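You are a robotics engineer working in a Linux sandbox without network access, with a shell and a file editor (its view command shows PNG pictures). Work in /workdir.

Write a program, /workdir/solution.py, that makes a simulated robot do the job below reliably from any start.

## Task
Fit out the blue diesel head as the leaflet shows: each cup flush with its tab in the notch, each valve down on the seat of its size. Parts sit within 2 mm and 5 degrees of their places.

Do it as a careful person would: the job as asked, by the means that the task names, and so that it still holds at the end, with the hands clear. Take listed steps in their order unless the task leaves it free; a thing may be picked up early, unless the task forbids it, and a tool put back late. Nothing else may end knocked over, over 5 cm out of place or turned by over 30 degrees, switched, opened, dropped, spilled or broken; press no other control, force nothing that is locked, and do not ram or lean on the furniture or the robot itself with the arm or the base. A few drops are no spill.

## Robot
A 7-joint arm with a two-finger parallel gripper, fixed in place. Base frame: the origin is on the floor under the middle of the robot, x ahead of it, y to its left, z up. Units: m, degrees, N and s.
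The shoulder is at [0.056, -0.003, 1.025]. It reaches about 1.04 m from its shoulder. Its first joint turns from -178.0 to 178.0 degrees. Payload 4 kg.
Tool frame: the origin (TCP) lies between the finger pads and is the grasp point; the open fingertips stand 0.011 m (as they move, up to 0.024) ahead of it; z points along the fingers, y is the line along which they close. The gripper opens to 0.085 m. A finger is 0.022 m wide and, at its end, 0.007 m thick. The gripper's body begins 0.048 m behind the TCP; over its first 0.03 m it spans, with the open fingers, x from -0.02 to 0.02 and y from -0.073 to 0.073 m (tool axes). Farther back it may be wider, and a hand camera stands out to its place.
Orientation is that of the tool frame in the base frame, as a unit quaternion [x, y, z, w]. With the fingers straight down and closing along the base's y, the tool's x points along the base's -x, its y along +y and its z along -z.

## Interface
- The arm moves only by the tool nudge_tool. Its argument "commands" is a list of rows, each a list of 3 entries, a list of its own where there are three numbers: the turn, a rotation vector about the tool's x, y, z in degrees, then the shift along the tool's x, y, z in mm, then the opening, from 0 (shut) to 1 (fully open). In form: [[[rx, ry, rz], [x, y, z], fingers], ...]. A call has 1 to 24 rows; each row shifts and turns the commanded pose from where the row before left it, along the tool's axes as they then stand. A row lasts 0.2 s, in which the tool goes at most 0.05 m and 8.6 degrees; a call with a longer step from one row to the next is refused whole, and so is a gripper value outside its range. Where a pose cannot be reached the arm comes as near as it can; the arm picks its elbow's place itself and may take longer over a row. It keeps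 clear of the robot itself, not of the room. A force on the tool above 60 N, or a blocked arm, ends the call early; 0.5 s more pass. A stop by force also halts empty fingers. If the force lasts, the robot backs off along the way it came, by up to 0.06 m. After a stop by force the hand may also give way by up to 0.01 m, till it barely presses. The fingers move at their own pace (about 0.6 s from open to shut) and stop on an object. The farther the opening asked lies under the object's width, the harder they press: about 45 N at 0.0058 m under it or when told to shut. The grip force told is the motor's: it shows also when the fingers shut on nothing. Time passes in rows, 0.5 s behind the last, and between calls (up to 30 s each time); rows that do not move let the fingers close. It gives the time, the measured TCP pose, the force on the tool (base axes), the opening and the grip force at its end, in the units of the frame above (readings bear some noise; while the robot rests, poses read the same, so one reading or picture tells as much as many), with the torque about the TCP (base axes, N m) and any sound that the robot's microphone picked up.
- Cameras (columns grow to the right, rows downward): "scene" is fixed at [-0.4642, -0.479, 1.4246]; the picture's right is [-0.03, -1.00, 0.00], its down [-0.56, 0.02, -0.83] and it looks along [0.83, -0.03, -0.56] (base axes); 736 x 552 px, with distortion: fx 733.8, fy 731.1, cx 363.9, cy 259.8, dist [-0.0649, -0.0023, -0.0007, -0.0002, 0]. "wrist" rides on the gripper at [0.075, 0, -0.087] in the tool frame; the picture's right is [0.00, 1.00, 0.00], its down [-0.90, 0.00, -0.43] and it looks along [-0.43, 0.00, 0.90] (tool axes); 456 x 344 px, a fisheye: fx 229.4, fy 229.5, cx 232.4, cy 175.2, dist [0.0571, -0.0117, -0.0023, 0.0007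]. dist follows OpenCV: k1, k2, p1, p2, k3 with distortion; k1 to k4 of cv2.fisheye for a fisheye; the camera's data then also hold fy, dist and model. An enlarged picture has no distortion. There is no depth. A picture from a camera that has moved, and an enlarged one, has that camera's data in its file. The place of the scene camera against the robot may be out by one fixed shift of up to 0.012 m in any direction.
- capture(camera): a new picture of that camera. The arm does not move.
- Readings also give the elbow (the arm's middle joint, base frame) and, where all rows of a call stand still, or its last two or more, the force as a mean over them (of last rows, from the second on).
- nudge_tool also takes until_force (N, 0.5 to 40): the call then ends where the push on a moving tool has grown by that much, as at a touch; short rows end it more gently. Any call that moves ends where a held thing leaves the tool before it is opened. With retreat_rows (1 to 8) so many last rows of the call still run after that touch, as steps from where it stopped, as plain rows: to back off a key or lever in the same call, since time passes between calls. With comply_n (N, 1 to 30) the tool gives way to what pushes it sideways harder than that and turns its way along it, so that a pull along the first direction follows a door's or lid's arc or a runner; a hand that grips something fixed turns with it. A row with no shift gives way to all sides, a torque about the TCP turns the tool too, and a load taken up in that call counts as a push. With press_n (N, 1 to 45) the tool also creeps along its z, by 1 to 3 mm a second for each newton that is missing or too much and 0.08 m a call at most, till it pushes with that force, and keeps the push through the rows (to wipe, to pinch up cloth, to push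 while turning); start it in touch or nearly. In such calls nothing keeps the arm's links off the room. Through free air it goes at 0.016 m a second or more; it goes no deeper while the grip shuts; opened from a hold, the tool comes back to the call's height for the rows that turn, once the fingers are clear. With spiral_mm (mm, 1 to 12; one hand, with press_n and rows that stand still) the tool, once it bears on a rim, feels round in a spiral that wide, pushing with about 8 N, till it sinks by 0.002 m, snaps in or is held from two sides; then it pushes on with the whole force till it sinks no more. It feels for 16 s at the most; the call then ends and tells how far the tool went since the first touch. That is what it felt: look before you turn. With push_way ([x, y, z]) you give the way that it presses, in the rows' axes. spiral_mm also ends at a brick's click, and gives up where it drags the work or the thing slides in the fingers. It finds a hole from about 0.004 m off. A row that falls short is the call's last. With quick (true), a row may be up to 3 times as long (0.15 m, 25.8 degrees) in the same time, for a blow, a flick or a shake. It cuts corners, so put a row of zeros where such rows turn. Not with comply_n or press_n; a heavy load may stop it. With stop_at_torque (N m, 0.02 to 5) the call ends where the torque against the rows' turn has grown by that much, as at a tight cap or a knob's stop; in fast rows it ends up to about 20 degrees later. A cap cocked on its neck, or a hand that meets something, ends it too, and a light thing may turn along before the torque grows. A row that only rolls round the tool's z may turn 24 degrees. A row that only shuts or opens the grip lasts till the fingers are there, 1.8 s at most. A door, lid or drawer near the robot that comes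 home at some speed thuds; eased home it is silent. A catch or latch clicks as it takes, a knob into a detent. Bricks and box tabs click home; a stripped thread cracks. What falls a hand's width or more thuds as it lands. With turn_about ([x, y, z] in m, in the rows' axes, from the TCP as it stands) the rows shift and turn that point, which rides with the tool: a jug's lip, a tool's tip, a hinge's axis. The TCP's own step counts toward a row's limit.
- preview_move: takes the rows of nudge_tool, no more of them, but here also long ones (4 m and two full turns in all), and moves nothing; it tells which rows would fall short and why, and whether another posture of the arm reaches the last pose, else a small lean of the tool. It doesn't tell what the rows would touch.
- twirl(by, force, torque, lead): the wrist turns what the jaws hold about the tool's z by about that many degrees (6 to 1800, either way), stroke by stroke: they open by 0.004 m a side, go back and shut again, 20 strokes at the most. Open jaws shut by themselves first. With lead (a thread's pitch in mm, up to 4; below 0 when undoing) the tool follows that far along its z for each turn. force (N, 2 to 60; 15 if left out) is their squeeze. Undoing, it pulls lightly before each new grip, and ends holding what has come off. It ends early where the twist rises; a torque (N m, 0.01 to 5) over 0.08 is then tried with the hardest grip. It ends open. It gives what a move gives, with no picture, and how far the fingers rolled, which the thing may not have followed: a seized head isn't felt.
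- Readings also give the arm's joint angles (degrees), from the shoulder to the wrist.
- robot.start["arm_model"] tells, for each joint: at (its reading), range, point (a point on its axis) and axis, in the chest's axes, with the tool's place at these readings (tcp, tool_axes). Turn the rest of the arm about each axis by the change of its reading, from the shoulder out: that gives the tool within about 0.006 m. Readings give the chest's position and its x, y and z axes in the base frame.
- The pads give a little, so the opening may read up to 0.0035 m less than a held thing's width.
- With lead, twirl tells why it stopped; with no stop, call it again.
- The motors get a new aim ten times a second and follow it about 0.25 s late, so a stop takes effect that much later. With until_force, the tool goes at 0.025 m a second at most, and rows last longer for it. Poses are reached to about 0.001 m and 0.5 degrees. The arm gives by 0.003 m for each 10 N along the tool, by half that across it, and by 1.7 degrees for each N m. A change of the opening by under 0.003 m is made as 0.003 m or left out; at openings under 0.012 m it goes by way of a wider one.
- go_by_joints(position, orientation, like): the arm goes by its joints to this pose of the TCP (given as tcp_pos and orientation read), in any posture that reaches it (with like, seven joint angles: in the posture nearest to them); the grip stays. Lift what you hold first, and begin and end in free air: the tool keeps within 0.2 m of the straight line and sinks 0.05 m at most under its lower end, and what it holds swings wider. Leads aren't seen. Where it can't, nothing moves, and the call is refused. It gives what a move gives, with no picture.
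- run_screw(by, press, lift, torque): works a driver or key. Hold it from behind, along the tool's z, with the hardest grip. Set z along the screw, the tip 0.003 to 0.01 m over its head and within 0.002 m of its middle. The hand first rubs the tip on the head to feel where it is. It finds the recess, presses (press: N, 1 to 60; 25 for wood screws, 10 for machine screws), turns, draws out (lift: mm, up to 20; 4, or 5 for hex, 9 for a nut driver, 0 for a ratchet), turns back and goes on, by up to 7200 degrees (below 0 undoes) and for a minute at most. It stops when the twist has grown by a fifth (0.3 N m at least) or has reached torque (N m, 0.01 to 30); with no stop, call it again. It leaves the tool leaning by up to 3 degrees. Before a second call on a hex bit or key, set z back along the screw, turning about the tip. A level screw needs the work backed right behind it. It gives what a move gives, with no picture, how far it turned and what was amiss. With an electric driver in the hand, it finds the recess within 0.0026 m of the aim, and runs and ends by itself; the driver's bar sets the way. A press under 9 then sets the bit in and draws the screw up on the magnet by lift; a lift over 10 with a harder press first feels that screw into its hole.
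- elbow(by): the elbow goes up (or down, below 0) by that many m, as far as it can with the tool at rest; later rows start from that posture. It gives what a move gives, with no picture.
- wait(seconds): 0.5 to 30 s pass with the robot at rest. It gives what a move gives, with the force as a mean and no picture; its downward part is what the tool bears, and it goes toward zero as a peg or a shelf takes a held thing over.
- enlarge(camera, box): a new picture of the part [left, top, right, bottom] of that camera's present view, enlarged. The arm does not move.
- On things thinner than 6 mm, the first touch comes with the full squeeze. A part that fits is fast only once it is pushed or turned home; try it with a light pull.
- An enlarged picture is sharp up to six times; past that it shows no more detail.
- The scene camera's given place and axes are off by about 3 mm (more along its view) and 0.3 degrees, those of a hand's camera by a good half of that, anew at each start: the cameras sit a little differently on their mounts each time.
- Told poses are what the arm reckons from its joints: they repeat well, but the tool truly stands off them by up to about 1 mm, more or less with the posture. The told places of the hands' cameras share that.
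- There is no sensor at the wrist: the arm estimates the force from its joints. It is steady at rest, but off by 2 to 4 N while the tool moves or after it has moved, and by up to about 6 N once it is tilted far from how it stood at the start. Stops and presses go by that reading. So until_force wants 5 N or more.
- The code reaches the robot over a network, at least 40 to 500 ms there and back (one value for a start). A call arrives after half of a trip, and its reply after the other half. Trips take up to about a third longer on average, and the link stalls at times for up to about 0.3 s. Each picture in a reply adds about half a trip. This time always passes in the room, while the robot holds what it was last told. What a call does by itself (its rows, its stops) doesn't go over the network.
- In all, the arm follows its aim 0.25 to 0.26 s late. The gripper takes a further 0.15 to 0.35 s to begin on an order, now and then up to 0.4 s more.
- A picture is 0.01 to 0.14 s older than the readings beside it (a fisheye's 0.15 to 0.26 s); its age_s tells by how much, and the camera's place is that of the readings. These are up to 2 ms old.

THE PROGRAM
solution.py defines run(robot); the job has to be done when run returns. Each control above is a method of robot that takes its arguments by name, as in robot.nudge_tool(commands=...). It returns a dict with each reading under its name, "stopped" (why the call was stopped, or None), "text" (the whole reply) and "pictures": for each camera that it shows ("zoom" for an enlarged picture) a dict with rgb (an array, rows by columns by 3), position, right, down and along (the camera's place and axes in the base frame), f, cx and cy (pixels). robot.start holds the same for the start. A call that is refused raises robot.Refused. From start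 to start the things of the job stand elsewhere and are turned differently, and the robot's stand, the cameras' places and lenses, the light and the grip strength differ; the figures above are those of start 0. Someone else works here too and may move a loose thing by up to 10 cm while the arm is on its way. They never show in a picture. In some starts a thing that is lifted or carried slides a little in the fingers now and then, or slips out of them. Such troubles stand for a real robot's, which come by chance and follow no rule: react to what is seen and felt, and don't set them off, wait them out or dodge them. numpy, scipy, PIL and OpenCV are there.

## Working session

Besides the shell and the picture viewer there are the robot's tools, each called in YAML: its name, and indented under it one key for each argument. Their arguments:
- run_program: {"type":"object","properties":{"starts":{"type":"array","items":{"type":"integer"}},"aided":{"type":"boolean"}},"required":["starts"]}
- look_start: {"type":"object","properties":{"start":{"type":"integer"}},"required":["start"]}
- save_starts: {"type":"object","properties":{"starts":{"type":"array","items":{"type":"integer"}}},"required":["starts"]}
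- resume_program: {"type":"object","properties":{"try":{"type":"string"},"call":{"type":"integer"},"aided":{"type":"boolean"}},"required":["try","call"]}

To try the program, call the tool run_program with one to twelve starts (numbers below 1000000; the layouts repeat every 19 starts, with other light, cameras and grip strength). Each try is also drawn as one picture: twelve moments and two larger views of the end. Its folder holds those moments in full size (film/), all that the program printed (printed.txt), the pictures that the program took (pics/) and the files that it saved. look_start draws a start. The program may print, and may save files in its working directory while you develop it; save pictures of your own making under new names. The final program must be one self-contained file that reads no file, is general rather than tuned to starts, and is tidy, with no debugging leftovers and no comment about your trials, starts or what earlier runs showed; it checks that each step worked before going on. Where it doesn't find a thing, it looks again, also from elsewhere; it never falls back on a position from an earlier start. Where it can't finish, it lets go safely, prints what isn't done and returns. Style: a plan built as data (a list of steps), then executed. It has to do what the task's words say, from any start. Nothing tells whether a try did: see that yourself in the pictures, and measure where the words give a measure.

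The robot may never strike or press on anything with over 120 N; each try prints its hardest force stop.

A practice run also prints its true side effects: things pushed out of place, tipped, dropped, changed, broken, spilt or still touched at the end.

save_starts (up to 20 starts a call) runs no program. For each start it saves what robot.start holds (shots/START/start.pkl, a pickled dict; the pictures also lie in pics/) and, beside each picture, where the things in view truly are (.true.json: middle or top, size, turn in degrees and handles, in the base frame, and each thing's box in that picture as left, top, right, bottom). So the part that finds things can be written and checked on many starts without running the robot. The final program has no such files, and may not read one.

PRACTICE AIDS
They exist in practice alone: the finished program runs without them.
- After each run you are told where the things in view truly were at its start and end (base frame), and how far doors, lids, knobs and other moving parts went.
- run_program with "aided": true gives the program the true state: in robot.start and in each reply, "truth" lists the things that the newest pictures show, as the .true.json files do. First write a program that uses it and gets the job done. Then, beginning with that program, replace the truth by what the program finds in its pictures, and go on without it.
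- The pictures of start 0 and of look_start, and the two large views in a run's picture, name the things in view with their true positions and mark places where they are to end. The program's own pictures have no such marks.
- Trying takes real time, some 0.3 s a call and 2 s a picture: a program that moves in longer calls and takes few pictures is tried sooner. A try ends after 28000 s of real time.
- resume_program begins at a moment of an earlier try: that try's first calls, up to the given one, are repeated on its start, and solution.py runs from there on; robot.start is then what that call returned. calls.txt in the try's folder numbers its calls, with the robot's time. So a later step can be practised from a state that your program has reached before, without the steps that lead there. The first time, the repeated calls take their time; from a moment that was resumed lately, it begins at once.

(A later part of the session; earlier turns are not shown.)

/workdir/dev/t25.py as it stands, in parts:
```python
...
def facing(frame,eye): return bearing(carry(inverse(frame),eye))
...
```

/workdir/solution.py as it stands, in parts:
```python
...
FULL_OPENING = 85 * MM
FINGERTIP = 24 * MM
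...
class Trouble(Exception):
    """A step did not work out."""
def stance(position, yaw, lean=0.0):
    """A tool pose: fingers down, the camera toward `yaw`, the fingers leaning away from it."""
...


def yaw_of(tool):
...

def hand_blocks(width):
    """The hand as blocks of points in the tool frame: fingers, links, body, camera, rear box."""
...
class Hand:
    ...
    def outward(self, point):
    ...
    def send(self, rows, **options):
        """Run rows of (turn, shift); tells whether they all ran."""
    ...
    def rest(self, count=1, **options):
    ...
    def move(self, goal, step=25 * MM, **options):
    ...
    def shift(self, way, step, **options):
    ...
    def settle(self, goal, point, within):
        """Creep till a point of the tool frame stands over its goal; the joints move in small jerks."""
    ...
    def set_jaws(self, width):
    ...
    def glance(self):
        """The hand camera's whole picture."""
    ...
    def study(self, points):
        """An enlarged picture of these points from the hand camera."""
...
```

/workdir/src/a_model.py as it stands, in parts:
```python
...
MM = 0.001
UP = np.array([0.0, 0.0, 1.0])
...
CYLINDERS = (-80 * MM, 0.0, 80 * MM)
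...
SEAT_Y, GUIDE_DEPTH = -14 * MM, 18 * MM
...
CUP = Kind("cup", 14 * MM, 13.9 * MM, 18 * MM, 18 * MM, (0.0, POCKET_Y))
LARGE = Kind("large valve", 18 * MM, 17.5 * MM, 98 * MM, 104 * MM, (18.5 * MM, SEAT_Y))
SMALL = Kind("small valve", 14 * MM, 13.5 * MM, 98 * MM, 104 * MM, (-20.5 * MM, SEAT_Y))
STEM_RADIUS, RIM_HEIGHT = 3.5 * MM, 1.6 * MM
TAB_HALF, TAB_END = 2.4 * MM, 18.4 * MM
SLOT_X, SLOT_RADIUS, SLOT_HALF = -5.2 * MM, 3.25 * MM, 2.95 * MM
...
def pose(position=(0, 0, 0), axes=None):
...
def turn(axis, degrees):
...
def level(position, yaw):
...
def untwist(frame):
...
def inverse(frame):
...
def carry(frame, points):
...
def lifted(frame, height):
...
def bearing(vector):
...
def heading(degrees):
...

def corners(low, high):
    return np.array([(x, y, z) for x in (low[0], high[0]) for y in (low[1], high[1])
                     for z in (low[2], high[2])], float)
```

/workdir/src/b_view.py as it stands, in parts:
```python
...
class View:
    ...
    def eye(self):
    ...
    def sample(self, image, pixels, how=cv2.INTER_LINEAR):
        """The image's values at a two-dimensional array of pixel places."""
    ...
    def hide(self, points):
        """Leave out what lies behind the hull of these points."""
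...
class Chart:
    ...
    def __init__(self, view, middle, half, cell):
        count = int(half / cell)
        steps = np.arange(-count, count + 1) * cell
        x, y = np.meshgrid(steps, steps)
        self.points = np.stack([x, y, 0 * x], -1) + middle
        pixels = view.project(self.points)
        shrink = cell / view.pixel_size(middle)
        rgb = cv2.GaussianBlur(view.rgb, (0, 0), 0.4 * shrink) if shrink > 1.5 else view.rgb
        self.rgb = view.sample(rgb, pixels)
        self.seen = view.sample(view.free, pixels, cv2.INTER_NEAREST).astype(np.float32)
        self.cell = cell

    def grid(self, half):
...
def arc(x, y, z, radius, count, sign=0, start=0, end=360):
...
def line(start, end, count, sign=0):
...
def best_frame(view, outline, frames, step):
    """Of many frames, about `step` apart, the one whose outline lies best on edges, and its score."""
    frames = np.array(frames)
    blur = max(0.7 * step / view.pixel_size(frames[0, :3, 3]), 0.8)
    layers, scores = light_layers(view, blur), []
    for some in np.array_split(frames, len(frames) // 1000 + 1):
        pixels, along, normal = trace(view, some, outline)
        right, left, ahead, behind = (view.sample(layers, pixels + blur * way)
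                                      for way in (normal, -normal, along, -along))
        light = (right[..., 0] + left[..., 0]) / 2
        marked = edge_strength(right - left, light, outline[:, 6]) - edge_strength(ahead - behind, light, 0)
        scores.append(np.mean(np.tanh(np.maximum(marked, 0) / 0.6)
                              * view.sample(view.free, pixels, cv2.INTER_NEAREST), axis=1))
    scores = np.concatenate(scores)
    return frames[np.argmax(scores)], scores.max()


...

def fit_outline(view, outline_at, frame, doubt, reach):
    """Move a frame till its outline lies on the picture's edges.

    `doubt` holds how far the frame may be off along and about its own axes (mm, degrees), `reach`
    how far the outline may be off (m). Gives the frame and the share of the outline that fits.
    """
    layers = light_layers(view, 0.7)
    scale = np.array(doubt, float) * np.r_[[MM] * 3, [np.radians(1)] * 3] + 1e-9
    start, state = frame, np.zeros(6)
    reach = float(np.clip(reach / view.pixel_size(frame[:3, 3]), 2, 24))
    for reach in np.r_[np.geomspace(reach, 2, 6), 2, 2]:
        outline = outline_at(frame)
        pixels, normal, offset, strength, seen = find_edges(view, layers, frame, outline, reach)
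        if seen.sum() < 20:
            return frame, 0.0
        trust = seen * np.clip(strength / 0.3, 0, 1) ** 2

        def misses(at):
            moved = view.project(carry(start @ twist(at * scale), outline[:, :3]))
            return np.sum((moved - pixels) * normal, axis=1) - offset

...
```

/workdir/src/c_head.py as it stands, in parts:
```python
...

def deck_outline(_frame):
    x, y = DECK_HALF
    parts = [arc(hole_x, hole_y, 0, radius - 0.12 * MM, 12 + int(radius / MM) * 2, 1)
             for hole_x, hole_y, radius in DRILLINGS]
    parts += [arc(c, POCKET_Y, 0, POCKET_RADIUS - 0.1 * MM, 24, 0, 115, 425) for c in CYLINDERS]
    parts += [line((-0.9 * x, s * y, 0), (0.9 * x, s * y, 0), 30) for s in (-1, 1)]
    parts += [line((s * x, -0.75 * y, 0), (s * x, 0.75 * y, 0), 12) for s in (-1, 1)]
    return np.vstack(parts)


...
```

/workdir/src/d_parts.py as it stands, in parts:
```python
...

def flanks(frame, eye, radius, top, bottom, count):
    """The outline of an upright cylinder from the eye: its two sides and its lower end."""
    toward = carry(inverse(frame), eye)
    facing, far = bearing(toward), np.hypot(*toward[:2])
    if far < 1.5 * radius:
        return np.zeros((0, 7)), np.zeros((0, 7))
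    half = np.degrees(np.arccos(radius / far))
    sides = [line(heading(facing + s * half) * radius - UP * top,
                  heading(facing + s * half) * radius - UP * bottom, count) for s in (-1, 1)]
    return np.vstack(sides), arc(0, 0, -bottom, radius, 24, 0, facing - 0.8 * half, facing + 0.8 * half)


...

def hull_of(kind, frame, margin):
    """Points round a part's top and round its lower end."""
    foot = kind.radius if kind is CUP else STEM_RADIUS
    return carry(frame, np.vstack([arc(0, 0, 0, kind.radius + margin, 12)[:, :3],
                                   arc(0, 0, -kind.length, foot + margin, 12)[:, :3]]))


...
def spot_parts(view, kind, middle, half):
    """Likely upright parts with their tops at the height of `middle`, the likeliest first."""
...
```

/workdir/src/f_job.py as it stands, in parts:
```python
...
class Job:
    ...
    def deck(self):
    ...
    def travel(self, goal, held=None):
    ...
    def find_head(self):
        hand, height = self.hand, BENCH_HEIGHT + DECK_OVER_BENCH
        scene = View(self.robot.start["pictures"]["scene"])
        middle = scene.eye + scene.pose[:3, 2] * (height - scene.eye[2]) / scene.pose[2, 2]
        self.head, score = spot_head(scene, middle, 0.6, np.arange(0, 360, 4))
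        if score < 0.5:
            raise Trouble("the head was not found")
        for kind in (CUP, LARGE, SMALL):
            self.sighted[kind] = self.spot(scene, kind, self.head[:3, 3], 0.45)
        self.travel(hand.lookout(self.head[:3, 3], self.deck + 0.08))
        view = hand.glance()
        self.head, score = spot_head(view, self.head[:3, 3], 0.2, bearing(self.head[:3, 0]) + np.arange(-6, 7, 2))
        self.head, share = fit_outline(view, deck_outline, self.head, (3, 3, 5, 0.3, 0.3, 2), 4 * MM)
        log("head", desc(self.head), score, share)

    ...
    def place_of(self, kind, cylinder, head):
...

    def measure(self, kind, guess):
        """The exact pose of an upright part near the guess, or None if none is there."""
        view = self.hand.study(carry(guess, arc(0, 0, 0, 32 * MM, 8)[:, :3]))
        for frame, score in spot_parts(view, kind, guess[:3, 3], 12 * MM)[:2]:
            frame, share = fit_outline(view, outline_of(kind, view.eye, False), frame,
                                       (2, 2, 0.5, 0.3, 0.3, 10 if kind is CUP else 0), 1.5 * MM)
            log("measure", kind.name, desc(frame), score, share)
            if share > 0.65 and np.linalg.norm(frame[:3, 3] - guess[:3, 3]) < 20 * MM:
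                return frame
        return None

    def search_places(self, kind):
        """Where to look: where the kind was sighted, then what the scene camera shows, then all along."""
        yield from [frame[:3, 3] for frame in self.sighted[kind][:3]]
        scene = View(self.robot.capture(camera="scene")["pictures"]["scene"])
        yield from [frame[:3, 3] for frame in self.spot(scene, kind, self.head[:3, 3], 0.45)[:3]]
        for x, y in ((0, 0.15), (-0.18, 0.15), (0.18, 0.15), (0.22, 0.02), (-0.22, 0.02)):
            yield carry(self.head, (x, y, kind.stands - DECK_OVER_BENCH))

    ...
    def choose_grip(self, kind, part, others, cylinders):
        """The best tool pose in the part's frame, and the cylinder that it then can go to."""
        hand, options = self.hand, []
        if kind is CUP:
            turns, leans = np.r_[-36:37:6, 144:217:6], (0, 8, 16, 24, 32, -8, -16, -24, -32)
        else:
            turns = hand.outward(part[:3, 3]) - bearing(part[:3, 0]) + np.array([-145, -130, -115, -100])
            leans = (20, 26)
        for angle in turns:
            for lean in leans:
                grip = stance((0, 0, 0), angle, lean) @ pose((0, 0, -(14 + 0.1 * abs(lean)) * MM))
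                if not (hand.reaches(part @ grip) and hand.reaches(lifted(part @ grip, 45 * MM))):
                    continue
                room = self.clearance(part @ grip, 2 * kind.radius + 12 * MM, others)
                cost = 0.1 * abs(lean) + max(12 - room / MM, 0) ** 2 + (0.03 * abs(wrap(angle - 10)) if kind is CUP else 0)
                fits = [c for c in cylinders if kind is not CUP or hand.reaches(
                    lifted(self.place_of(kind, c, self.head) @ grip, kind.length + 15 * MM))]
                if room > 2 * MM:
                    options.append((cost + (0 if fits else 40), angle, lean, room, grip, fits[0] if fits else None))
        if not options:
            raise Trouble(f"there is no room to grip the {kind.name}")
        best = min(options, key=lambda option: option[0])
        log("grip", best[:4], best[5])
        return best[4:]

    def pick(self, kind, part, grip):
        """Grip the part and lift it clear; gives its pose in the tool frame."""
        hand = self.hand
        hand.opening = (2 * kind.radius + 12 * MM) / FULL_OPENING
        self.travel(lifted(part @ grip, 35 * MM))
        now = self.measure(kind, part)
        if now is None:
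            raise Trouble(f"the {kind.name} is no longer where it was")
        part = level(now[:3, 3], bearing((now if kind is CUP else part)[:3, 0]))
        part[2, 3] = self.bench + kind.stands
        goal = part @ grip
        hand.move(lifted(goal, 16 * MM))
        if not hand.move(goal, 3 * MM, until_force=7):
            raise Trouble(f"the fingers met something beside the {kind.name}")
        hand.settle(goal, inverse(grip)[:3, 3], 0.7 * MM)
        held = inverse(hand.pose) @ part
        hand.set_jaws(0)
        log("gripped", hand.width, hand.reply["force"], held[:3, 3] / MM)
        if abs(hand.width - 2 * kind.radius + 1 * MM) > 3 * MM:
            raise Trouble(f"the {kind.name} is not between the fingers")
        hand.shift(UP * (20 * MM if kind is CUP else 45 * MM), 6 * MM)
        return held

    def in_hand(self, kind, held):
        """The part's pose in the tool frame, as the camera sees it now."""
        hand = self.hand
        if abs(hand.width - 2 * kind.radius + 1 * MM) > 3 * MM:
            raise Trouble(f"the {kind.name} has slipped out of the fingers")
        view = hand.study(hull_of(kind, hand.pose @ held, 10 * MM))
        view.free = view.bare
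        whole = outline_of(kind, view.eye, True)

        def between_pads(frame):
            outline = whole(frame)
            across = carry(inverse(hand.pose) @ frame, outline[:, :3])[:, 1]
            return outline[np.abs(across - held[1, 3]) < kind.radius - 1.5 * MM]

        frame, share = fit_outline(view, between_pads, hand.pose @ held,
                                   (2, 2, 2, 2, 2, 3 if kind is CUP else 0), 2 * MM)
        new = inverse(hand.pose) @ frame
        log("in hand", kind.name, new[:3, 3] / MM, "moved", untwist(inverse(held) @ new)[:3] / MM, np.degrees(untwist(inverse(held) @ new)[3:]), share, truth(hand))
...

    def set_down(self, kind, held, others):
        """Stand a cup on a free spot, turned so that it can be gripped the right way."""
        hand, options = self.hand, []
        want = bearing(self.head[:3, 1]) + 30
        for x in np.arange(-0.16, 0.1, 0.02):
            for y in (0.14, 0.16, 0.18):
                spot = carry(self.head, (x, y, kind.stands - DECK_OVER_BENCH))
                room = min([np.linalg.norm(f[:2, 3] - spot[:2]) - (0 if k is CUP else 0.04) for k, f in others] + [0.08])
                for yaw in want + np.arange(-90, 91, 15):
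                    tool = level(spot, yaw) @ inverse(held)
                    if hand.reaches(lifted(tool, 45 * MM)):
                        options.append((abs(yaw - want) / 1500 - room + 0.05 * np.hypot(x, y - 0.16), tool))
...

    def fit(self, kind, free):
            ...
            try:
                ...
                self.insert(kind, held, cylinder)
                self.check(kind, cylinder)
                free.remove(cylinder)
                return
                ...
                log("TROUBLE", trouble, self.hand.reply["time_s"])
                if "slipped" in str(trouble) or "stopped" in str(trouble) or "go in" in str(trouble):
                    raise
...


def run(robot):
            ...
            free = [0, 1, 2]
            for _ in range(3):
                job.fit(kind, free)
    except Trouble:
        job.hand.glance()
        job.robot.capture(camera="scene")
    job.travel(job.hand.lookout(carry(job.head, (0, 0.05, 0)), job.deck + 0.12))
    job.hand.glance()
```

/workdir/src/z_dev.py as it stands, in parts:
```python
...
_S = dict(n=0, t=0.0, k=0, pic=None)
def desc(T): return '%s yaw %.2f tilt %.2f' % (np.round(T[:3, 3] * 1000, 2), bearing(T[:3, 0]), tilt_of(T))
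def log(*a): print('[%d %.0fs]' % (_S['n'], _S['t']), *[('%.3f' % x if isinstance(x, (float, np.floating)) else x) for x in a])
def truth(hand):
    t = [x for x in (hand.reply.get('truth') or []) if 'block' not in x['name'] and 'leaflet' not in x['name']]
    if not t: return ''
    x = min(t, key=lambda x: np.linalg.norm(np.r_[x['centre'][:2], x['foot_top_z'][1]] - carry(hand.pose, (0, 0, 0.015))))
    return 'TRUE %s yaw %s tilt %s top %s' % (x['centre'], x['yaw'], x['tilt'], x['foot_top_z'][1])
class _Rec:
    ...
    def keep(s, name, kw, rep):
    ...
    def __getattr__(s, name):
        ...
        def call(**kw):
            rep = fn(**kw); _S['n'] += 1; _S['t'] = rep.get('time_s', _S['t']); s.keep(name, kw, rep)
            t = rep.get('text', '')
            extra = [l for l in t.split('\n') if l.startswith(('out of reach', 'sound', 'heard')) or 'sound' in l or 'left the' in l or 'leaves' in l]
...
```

View /workdir/pics/a.jpg

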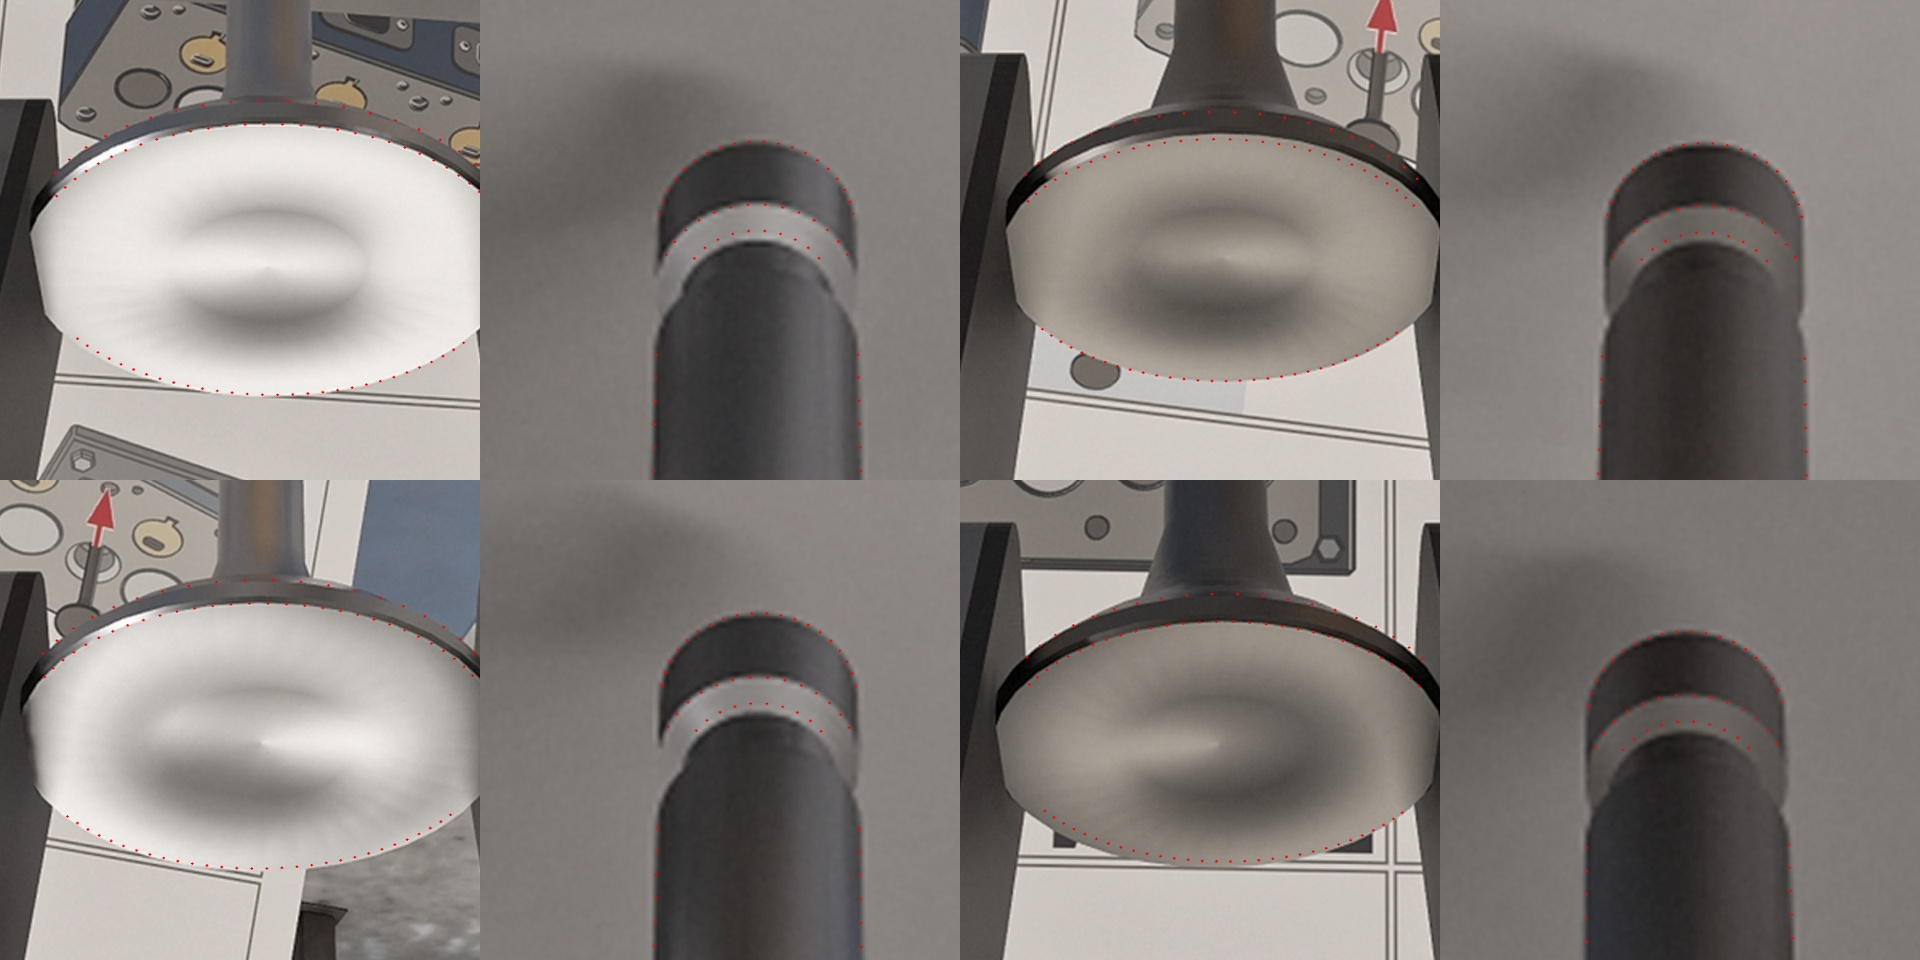

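```bash
cd /workdir; python3 - <<'E'
p='src/a_model.py'; s=open(p).read()
s=s.replace('18 * MM, 17.5 * MM, 98','18 * MM, 17.55 * MM, 98').replace('14 * MM, 13.5 * MM, 98','14 * MM, 13.68 * MM, 98')
s=s.replace('''def corners(low, high):''','''def span(low, high, step):
    return np.arange(low, high + step / 2, step)


def corners(low, high):''')
open(p,'w').write(s)
p='src/d_parts.py'; s=open(p).read()
a=s.index('def flanks'); b=s.index('def hull_of')
s=s[:a]+'''def facing(frame, eye):
    """The bearing of the eye in a part's frame."""
    return bearing(carry(inverse(frame), eye))


def top_outline(kind, frame, eye):
    """The edges of a part's top as the eye sees them."""
    if kind is not CUP:
        front = facing(frame, eye)
        return np.vstack([arc(0, 0, 0, kind.face, 80),
                          arc(0, 0, -RIM_HEIGHT, kind.radius, 20, 0, front - 60, front + 60)])
    near, far = SLOT_X + SLOT_RADIUS, SLOT_X - SLOT_RADIUS
    return np.vstack([
        arc(0, 0, 0, CUP.face, 70, 0, 14, 346),
        arc(SLOT_X, SLOT_HALF, 0, 0.98 * SLOT_RADIUS, 10, 1, 0, 180),
        arc(SLOT_X, -SLOT_HALF, 0, 0.98 * SLOT_RADIUS, 10, 1, 180, 360),
        line((near, -SLOT_HALF, 0), (near, SLOT_HALF, 0), 6, 1),
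        line((far, SLOT_HALF, 0), (far, -SLOT_HALF, 0), 6, 1),
        line((15 * MM, -TAB_HALF, 0), (17.8 * MM, -TAB_HALF, 0), 6),
        line((17.8 * MM, TAB_HALF, 0), (15 * MM, TAB_HALF, 0), 6)])


def foot_outline(kind, frame, eye):
    """The edges of a part's lower end; a valve's, with its groove, is dark against the deck."""
    front, end = facing(frame, eye), -kind.length
    if kind is CUP:
        return arc(0, 0, end, kind.face, 40, 0, front - 65, front + 65)
    left, right = (heading(front + s * 88) * STEM_RADIUS + UP * end for s in (1, -1))
    return np.vstack([
        line(left + UP * 8 * MM, left + UP * 22 * MM, 10, 1),
        line(right + UP * 22 * MM, right + UP * 8 * MM, 10, 1),
        arc(0, 0, end + 0.4 * MM, STEM_RADIUS, 20, 1, front - 85, front + 85),
        arc(0, 0, end + 4.5 * MM, STEM_RADIUS, 14, -1, front - 70, front + 70),
        arc(0, 0, end + 5.2 * MM, 2.5 * MM, 10, 1, front - 60, front + 60)])


def locate(view, outline, frame, ranges):
    """Try a frame at all shifts (mm) and turns (degrees) in these ranges, then fit it finely.

    `ranges` gives (low, high, step) for some of "x", "y", "z", "rx", "ry", "rz"; the rest stay.
    Gives the frame and how well the outline lies on edges there, from 0 to 1.
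    """
    names = ("x", "y", "z", "rx", "ry", "rz")
    units = np.r_[[MM] * 3, [np.radians(1)] * 3]
    moves = np.stack(np.meshgrid(*[span(*ranges.get(name, (0, 0, 1))) for name in names]), -1).reshape(-1, 6)
    trials = np.tile(np.eye(4), (len(moves), 1, 1))
    trials[:, :3, 3] = (moves * units)[:, :3]
    trials[:, :3, :3] = Rotation.from_rotvec((moves * units)[:, 3:]).as_matrix()
    steps = [ranges.get(name, (0, 0, 0))[2] for name in names]
    frame, _ = best_frame(view, outline, frame @ trials, max(max(steps[:3]), 0.3) * MM)
    frame, _ = fit_outline(view, outline, frame, steps, 0.3 * MM)
    return frame, best_frame(view, outline, [frame], 0.3 * MM)[1]


'''+s[b:]
open(p,'w').write(s)
p='src/b_view.py'; s=open(p).read()
s=s.replace('def fit_outline(view, outline_at,','def fit_outline(view, outline,').replace('        outline = outline_at(frame)\n','')
s=s.replace('''        scores.append(np.mean(np.tanh(np.maximum(marked, 0) / 0.6)
                              * view.sample(view.free, pixels, cv2.INTER_NEAREST), axis=1))''','''        seen = view.sample(view.free, pixels, cv2.INTER_NEAREST)
        scores.append(np.sum(np.tanh(np.maximum(marked, 0) / 0.6) * seen, axis=1)
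                      / np.maximum(seen.sum(axis=1), 0.7 * len(outline)))''')
open(p,'w').write(s)
p='src/c_head.py'; s=open(p).read()
s=s.replace('def deck_outline(_frame)','def deck_outline()')
open(p,'w').write(s)

p='src/f_job.py'; s=open(p).read()
s=s.replace('deck_outline,','deck_outline(),')
a=s.index('    def measure('); b=s.index('    def search_places')
s=s[:a]+'''    def measure(self, kind, guess):
        """The exact pose of an upright part near the guess, or None if none is there."""
        view = self.hand.study(carry(guess, arc(0, 0, 0, 32 * MM, 8)[:, :3]))
        ranges = dict(x=(-2, 2, 0.4), y=(-2, 2, 0.4), **(dict(rz=(-9, 9, 3)) if kind is CUP else {}))
        for frame, rough in spot_parts(view, kind, guess[:3, 3], 12 * MM)[:2]:
            frame, score = locate(view, top_outline(kind, frame, view.eye), frame, ranges)
            log("measure", kind.name, desc(frame), rough, score, truth(self.hand, frame))
            if score > 0.5 and np.linalg.norm(frame[:3, 3] - guess[:3, 3]) < 20 * MM:
                return frame
        return None

'''+s[b:]
s=s.replace('grip = stance((0, 0, 0), angle, lean) @ pose((0, 0, -(14 + 0.1 * abs(lean)) * MM))',
 'grip = stance((0, 0, 0), angle, lean) @ pose((0, 0, -(14 + 0.1 * abs(lean) if kind is CUP else 11) * MM))')
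a=s.index('    def pick('); b=s.index('    def set_down')
s=s[:a]+'''    def pick(self, kind, part, grip):
        """Grip the part and lift it clear; gives its pose in the tool frame."""
        hand = self.hand
        hand.opening = (2 * kind.radius + 12 * MM) / FULL_OPENING
        self.travel(lifted(part @ grip, 35 * MM))
        now = self.measure(kind, part)
        if now is None:
            raise Trouble(f"the {kind.name} is no longer where it was")
        part = level(now[:3, 3], bearing((now if kind is CUP else part)[:3, 0]))
        goal = part @ grip
        hand.move(lifted(goal, 16 * MM))
        if not hand.move(goal, 3 * MM, until_force=7):
            raise Trouble(f"the fingers met something beside the {kind.name}")
        hand.settle(goal, inverse(grip)[:3, 3], 0.7 * MM)
        hand.set_jaws(0)
        if not self.holds(kind):
            raise Trouble(f"the {kind.name} is not between the fingers")
        turns = dict(rz=(-6, 6, 2)) if kind is CUP else {}
        held = self.top_in_hand(kind, inverse(hand.pose) @ part, x=(-3, 3, 0.3), y=(-3, 3, 0.3), **turns)
        log("gripped", hand.width, hand.reply["force"], held[:3, 3] / MM, (hand.pose @ held)[:3, 3] / MM, truth(hand))
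        hand.shift(UP * (20 * MM if kind is CUP else 45 * MM), 6 * MM)
        return held

    def holds(self, kind):
        return abs(self.hand.width - 2 * kind.radius + 1 * MM) < 3 * MM

    def top_in_hand(self, kind, held, **ranges):
        """The held part's pose in the tool frame, from its top; the ranges are along the hand's heading."""
        hand = self.hand
        frame = hand.pose @ held
        view = hand.study(hull_of(kind, frame, 9 * MM)[:24 if kind is CUP else 12])
        view.free = view.bare
        square = turn("z", yaw_of(hand.pose) - bearing(frame[:3, 0]))
        outline = top_outline(kind, frame, view.eye)
        if kind is CUP:
            outline = np.vstack([outline, foot_outline(kind, frame, view.eye)])
        outline[:, :3], outline[:, 3:6] = carry(inverse(square), outline[:, :3]), carry(inverse(square), outline[:, 3:6])
        outline = outline[np.abs(outline[:, 1]) < kind.radius - 1.5 * MM]
        found, score = locate(view, outline, frame @ square, ranges)
        free, score2 = locate(view, outline, found, dict(x=(-3, 3, 0.5), z=(-3, 3, 0.5), y=(0, 0, 0.3), ry=(-4, 4, 1), rx=(0, 0, 0.5)))
        log("top in hand", untwist(inverse(frame @ square) @ found) / np.r_[[MM] * 3, [0.01745] * 3], score, "free", untwist(inverse(found) @ free) / np.r_[[MM] * 3, [0.01745] * 3], score2)
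        if score < 0.4:
            raise Trouble(f"the {kind.name} is not seen between the fingers")
        return inverse(hand.pose) @ found @ inverse(square)

    def in_hand(self, kind, held):
        """The part's pose in the tool frame as it is now: it may have slid."""
        hand = self.hand
        if not self.holds(kind):
            raise Trouble(f"the {kind.name} has slipped out of the fingers")
        turns = dict(rz=(-2, 2, 2)) if kind is CUP else {}
        held = self.top_in_hand(kind, held, y=(-1.5, 1.5, 0.3), z=(-12, 4, 0.3), **turns)
        if kind is not CUP:
            frame = hand.pose @ held
            view = hand.study(hull_of(kind, frame, 14 * MM)[12:])
            found, score = locate(view, foot_outline(kind, frame, view.eye), frame,
                                  dict(rx=(-6, 6, 0.17), ry=(-6, 6, 0.17)))
            log("tip", np.degrees(untwist(inverse(frame) @ found)[3:]), score)
            if score < 0.6:
                raise Trouble(f"the {kind.name}'s stem is not seen")
            held = inverse(hand.pose) @ found
        log("in hand", held[:3, 3] / MM, desc(hand.pose @ held), truth(hand))
        return held

    def look_at_cylinder(self, cylinder, hidden=None):
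        """A picture of one cylinder and the head's pose in it, so that the arm's own errors drop out."""
        view = self.hand.study(carry(self.head, corners((-0.06, -0.052, 0), (0.06, 0.06, 0))
                                     + (CYLINDERS[cylinder], 0, 0)))
        if hidden is not None:
            view.hide(hidden)
        head, share = fit_outline(view, deck_outline(), self.head, (1.5, 1.5, 0.3, 0.1, 0.1, 0.2), 2.5 * MM)
        log("head here", (head[:3, 3] - self.head[:3, 3]) / MM, desc(head), share)
        return head if share > 0.5 else self.head

    def tool_for(self, kind, held, place):
        """The tool pose that brings the held part to that place."""
        if kind is CUP:
            return place @ inverse(held)
        upright = level(place[:3, 3], 0) @ inverse(held)
        return level(place[:3, 3], self.hand.outward(place[:3, 3]) - 148 - yaw_of(upright)) @ inverse(held)

    def insert(self, kind, held, cylinder):
        hand = self.hand
        mouth = 0.0 if kind is CUP else -GUIDE_DEPTH
        for attempt in range(4):
            place = self.place_of(kind, cylinder, self.head)
            plain = self.head @ level((CYLINDERS[cylinder] + np.sign(kind.place[0]) * 36 * MM, 28 * MM, 0), 90)
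            hover = lifted(self.tool_for(kind, held, place if kind is CUP else plain), kind.length + 14 * MM)
            if attempt:
                hand.move(lifted(hand.pose, hover[2, 3] - hand.pose[2, 3]), 6 * MM)
                hand.move(hover, 10 * MM)
            else:
                self.travel(hover, kind)
            held = self.in_hand(kind, held)
            if kind is not CUP:
                hand.move(lifted(self.tool_for(kind, held, place), kind.length + 8 * MM), 10 * MM)
            head = self.look_at_cylinder(cylinder, hull_of(kind, hand.pose @ held, 2 * MM))
            place = self.place_of(kind, cylinder, head)
            home = self.tool_for(kind, held, place)
            foot = carry(held, -UP * kind.length)
            hand.move(lifted(home, kind.length + mouth + 3 * MM), 8 * MM)
            hand.settle(lifted(home, kind.length + mouth + 2 * MM), foot, 0.4 * MM)
            free_air = np.array(hand.reply["force"])
            log("settled", (carry(hand.pose, foot) - place[:3, 3]) / MM)

            def depth():
                return place[2, 3] + mouth - carry(hand.pose, foot)[2]

            ok = hand.shift(-UP * ((6 if kind is CUP else 9) * MM - depth()), 0.7 * MM, until_force=6)
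            log("first", ok, depth() / MM, hand.reply["force"], (carry(hand.pose, foot) - place[:3, 3]) / MM, truth(hand))
            if depth() < 3.5 * MM and kind is CUP:
                hand.rest(4, press_n=8, spiral_mm=3, push_way=[float(v) for v in -hand.pose[2, :3]])
                log("spiral", depth() / MM, hand.reply["force"], (carry(hand.pose, foot) - place[:3, 3]) / MM, hand.reply["stopped"])
            if depth() > (3.5 if kind is CUP else 6) * MM:
                break
        else:
            raise Trouble(f"the {kind.name} does not go in")
        room = carry(hand.pose, hand_blocks(hand.width)[0])[:, 2].min() - place[2, 3] - 0.5 * MM
        if room > 1 * MM:
            ok = hand.shift(-UP * room, 3 * MM, until_force=8)
        log("down", ok, room / MM, depth() / MM, hand.reply["force"])
        for _ in range(4):
            push = (hand.reply["force"] - free_air) * (1, 1, 0)
            if np.linalg.norm(push) < 2 or kind is not CUP:
                break
            hand.shift(push * 0.15 * MM, 1 * MM)
            log("ease", push, hand.reply["force"])
        log("release", (carry(hand.pose, foot) - place[:3, 3]) / MM, truth(hand))
        hand.set_jaws(2 * kind.radius + 10 * MM)
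        log("released", hand.reply["force"], truth(hand))
        hand.shift(UP * 40 * MM, 10 * MM)

    def check(self, kind, cylinder):
        """How high the part stands over its place and how far it is turned."""
        hand = self.hand
        place = self.place_of(kind, cylinder, self.look_at_cylinder(cylinder))
        view = hand.study(hull_of(kind, place, 10 * MM)[:12])
        outline = top_outline(kind, place, view.eye)[:None if kind is CUP else 80]
        frame, score = locate(view, outline, place, dict(
            x=(0, 0, 0.1), y=(0, 0, 0.1), z=(-1, 14, 0.3), **(dict(rz=(-30, 30, 2)) if kind is CUP else {})))
        off = untwist(inverse(place) @ frame)
        log("check", kind.name, cylinder, off[:3] / MM, np.degrees(off[5]), score, truth(hand, place))
        return off[2], np.degrees(off[5]), score

    def press(self, kind, cylinder, angle):
        """Press on the part with the fingertips and turn it by that angle."""
        hand = self.hand
        spot = self.place_of(kind, cylinder, self.head)[:3, 3]
        hand.opening = 0.0
        tool = stance(spot + UP * FINGERTIP, hand.outward(spot) - 140)
        hand.travel(lifted(tool, 10 * MM), self.deck + 45 * MM)
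        hand.shift(-UP * 14 * MM, 1 * MM, until_force=6)
        log("press", hand.reply["force"], hand.pose[2, 3] - FINGERTIP - self.deck, truth(hand), yaw_of(hand.pose))
        hand.send([((0, 0, -angle / 4), (0, 0, 0))] * 4 + [((0, 0, 0), (0, 0, 0))] * 2, press_n=8)
        log("turned", hand.reply["force"], truth(hand), yaw_of(hand.pose))
        hand.shift(UP * 40 * MM, 10 * MM)

'''+s[b:]
s=s.replace('''                self.check(kind, cylinder)
''','''                for _ in range(3):
                    height, angle, score = self.check(kind, cylinder)
                    if abs(angle) < 2 and height < 1.2 * MM:
                        break
                    self.press(kind, cylinder, -angle)
''')
s=s.replace('''if "slipped" in str(trouble) or "stopped" in str(trouble) or "go in" in str(trouble):''','''if not ("no longer" in str(trouble) or "not between" in str(trouble)):''')
s=s.replace('''        job.hand.glance()
        job.robot.capture(camera="scene")
''','''        job.robot.wait(seconds=2)
        job.hand.glance()
        log(job.robot.capture(camera="scene").get("truth"))
        return
''')
open(p,'w').write(s)
p='src/z_dev.py'; s=open(p).read()
s=s.replace("def log(*a): print(","_LOG = open('log.txt', 'w')\ndef log(*a): print(").replace("for x in a])","for x in a], file=_LOG, flush=True)")
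s=s.replace("def truth(hand):","def truth(hand, frame=None):").replace("- carry(hand.pose, (0, 0, 0.015))))","- (carry(hand.pose, (0, 0, 0.015)) if frame is None else frame[:3, 3])))")
s=s.replace("hand.reply.get('truth')","_S.get('truth')").replace("s.keep(name, kw, rep)\n","s.keep(name, kw, rep); _S['truth'] = rep.get('truth')\n")
open(p,'w').write(s)
E
dev/build.sh; grep -n "_LOG" solution.py | head -3
```

```text
1050 solution.py
1027:_LOG = open('log.txt', 'w')
1028:def log(*a): print('[%d %.0fs]' % (_S['n'], _S['t']), *[('%.3f' % x if isinstance(x, (float, np.floating)) else x) for x in a], file=_LOG, flush=True)
```

run_program:
  starts: [1,3]
  aided: true

```text
start 1: the program ran to its end; ended at 383 s after 250 calls; force stops 0; side effects: none; picture: runs/010_start1/film.png
truly, at the start (base frame, m): large intake valve middle [0.302, -0.47, 0.795], turned -142.0 degrees; small exhaust valve middle [0.346, -0.436, 0.795], turned -142.0 degrees; precombustion cup middle [0.191, -0.549, 0.749], turned -96.0 degrees; large intake valve middle [0.313, -0.394, 0.795], turned -142.0 degrees; small exhaust valve middle [0.259, -0.504, 0.795], turned -142.0 degrees; precombustion cup middle [0.129, -0.698, 0.749], turned -133.0 degrees; large intake valve middle [0.226, -0.461, 0.795], turned -142.0 degrees; small exhaust valve middle [0.269, -0.427, 0.795], turned -142.0 degrees; precombustion cup middle [0.135, -0.632, 0.749], turned -72.0 degrees; valve block middle [0.286, -0.449, 0.76], turned -142.0 degrees
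truly, at the end (base frame, m): large intake valve middle [0.347, -0.618, 0.806], turned -180.0 degrees; small exhaust valve middle [0.319, -0.645, 0.806], turned -152.0 degrees; precombustion cup middle [0.249, -0.658, 0.846], turned -137.0 degrees; large intake valve middle [0.29, -0.674, 0.806], turned -177.0 degrees; small exhaust valve middle [0.376, -0.589, 0.806], turned -124.0 degrees; precombustion cup middle [0.362, -0.545, 0.846], turned -137.0 degrees; large intake valve middle [0.404, -0.561, 0.806], turned -153.0 degrees; small exhaust valve middle [0.263, -0.702, 0.806], turned -150.0 degrees; precombustion cup middle [0.305, -0.602, 0.846], turned -134.0 degrees; leaflet middle [0.444, -0.767, 0.873], turned -136.0 degrees; valve block middle [0.286, -0.448, 0.76], turned -142.0 degrees; new gear middle [0.066, -0.903, 0.778], turned -135.0 degrees

start 3: the program ran to its end; ended at 451 s after 276 calls; force stops 0; side effects: none; picture: runs/010_start3/film.png
truly, at the start (base frame, m): large intake valve middle [0.325, -0.438, 0.795], turned -133.0 degrees; small exhaust valve middle [0.362, -0.397, 0.795], turned -133.0 degrees; precombustion cup middle [0.18, -0.526, 0.749], turned -81.0 degrees; large intake valve middle [0.323, -0.361, 0.795], turned -133.0 degrees; small exhaust valve middle [0.287, -0.478, 0.795], turned -133.0 degrees; precombustion cup middle [0.119, -0.568, 0.749], turned -144.0 degrees; large intake valve middle [0.248, -0.441, 0.795], turned -133.0 degrees; small exhaust valve middle [0.285, -0.401, 0.795], turned -133.0 degrees; precombustion cup middle [0.097, -0.677, 0.749], turned -42.0 degrees; valve block middle [0.305, -0.419, 0.76], turned -133.0 degrees
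truly, at the end (base frame, m): large intake valve middle [0.29, -0.674, 0.806], turned -173.0 degrees; small exhaust valve middle [0.376, -0.589, 0.806], turned -147.0 degrees; precombustion cup middle [0.305, -0.602, 0.846], turned -134.0 degrees; large intake valve middle [0.347, -0.617, 0.806], turned -180.0 degrees; small exhaust valve middle [0.263, -0.702, 0.806], turned -151.0 degrees; precombustion cup middle [0.362, -0.545, 0.846], turned -132.0 degrees; large intake valve middle [0.404, -0.561, 0.806], turned -159.0 degrees; small exhaust valve middle [0.319, -0.645, 0.806], turned -136.0 degrees; precombustion cup middle [0.249, -0.658, 0.846], turned -134.0 degrees; leaflet middle [0.485, -0.724, 0.873], turned -136.0 degrees; valve block middle [0.305, -0.419, 0.76], turned -133.0 degrees; new gear middle [0.066, -0.903, 0.778], turned -135.0 degrees
```

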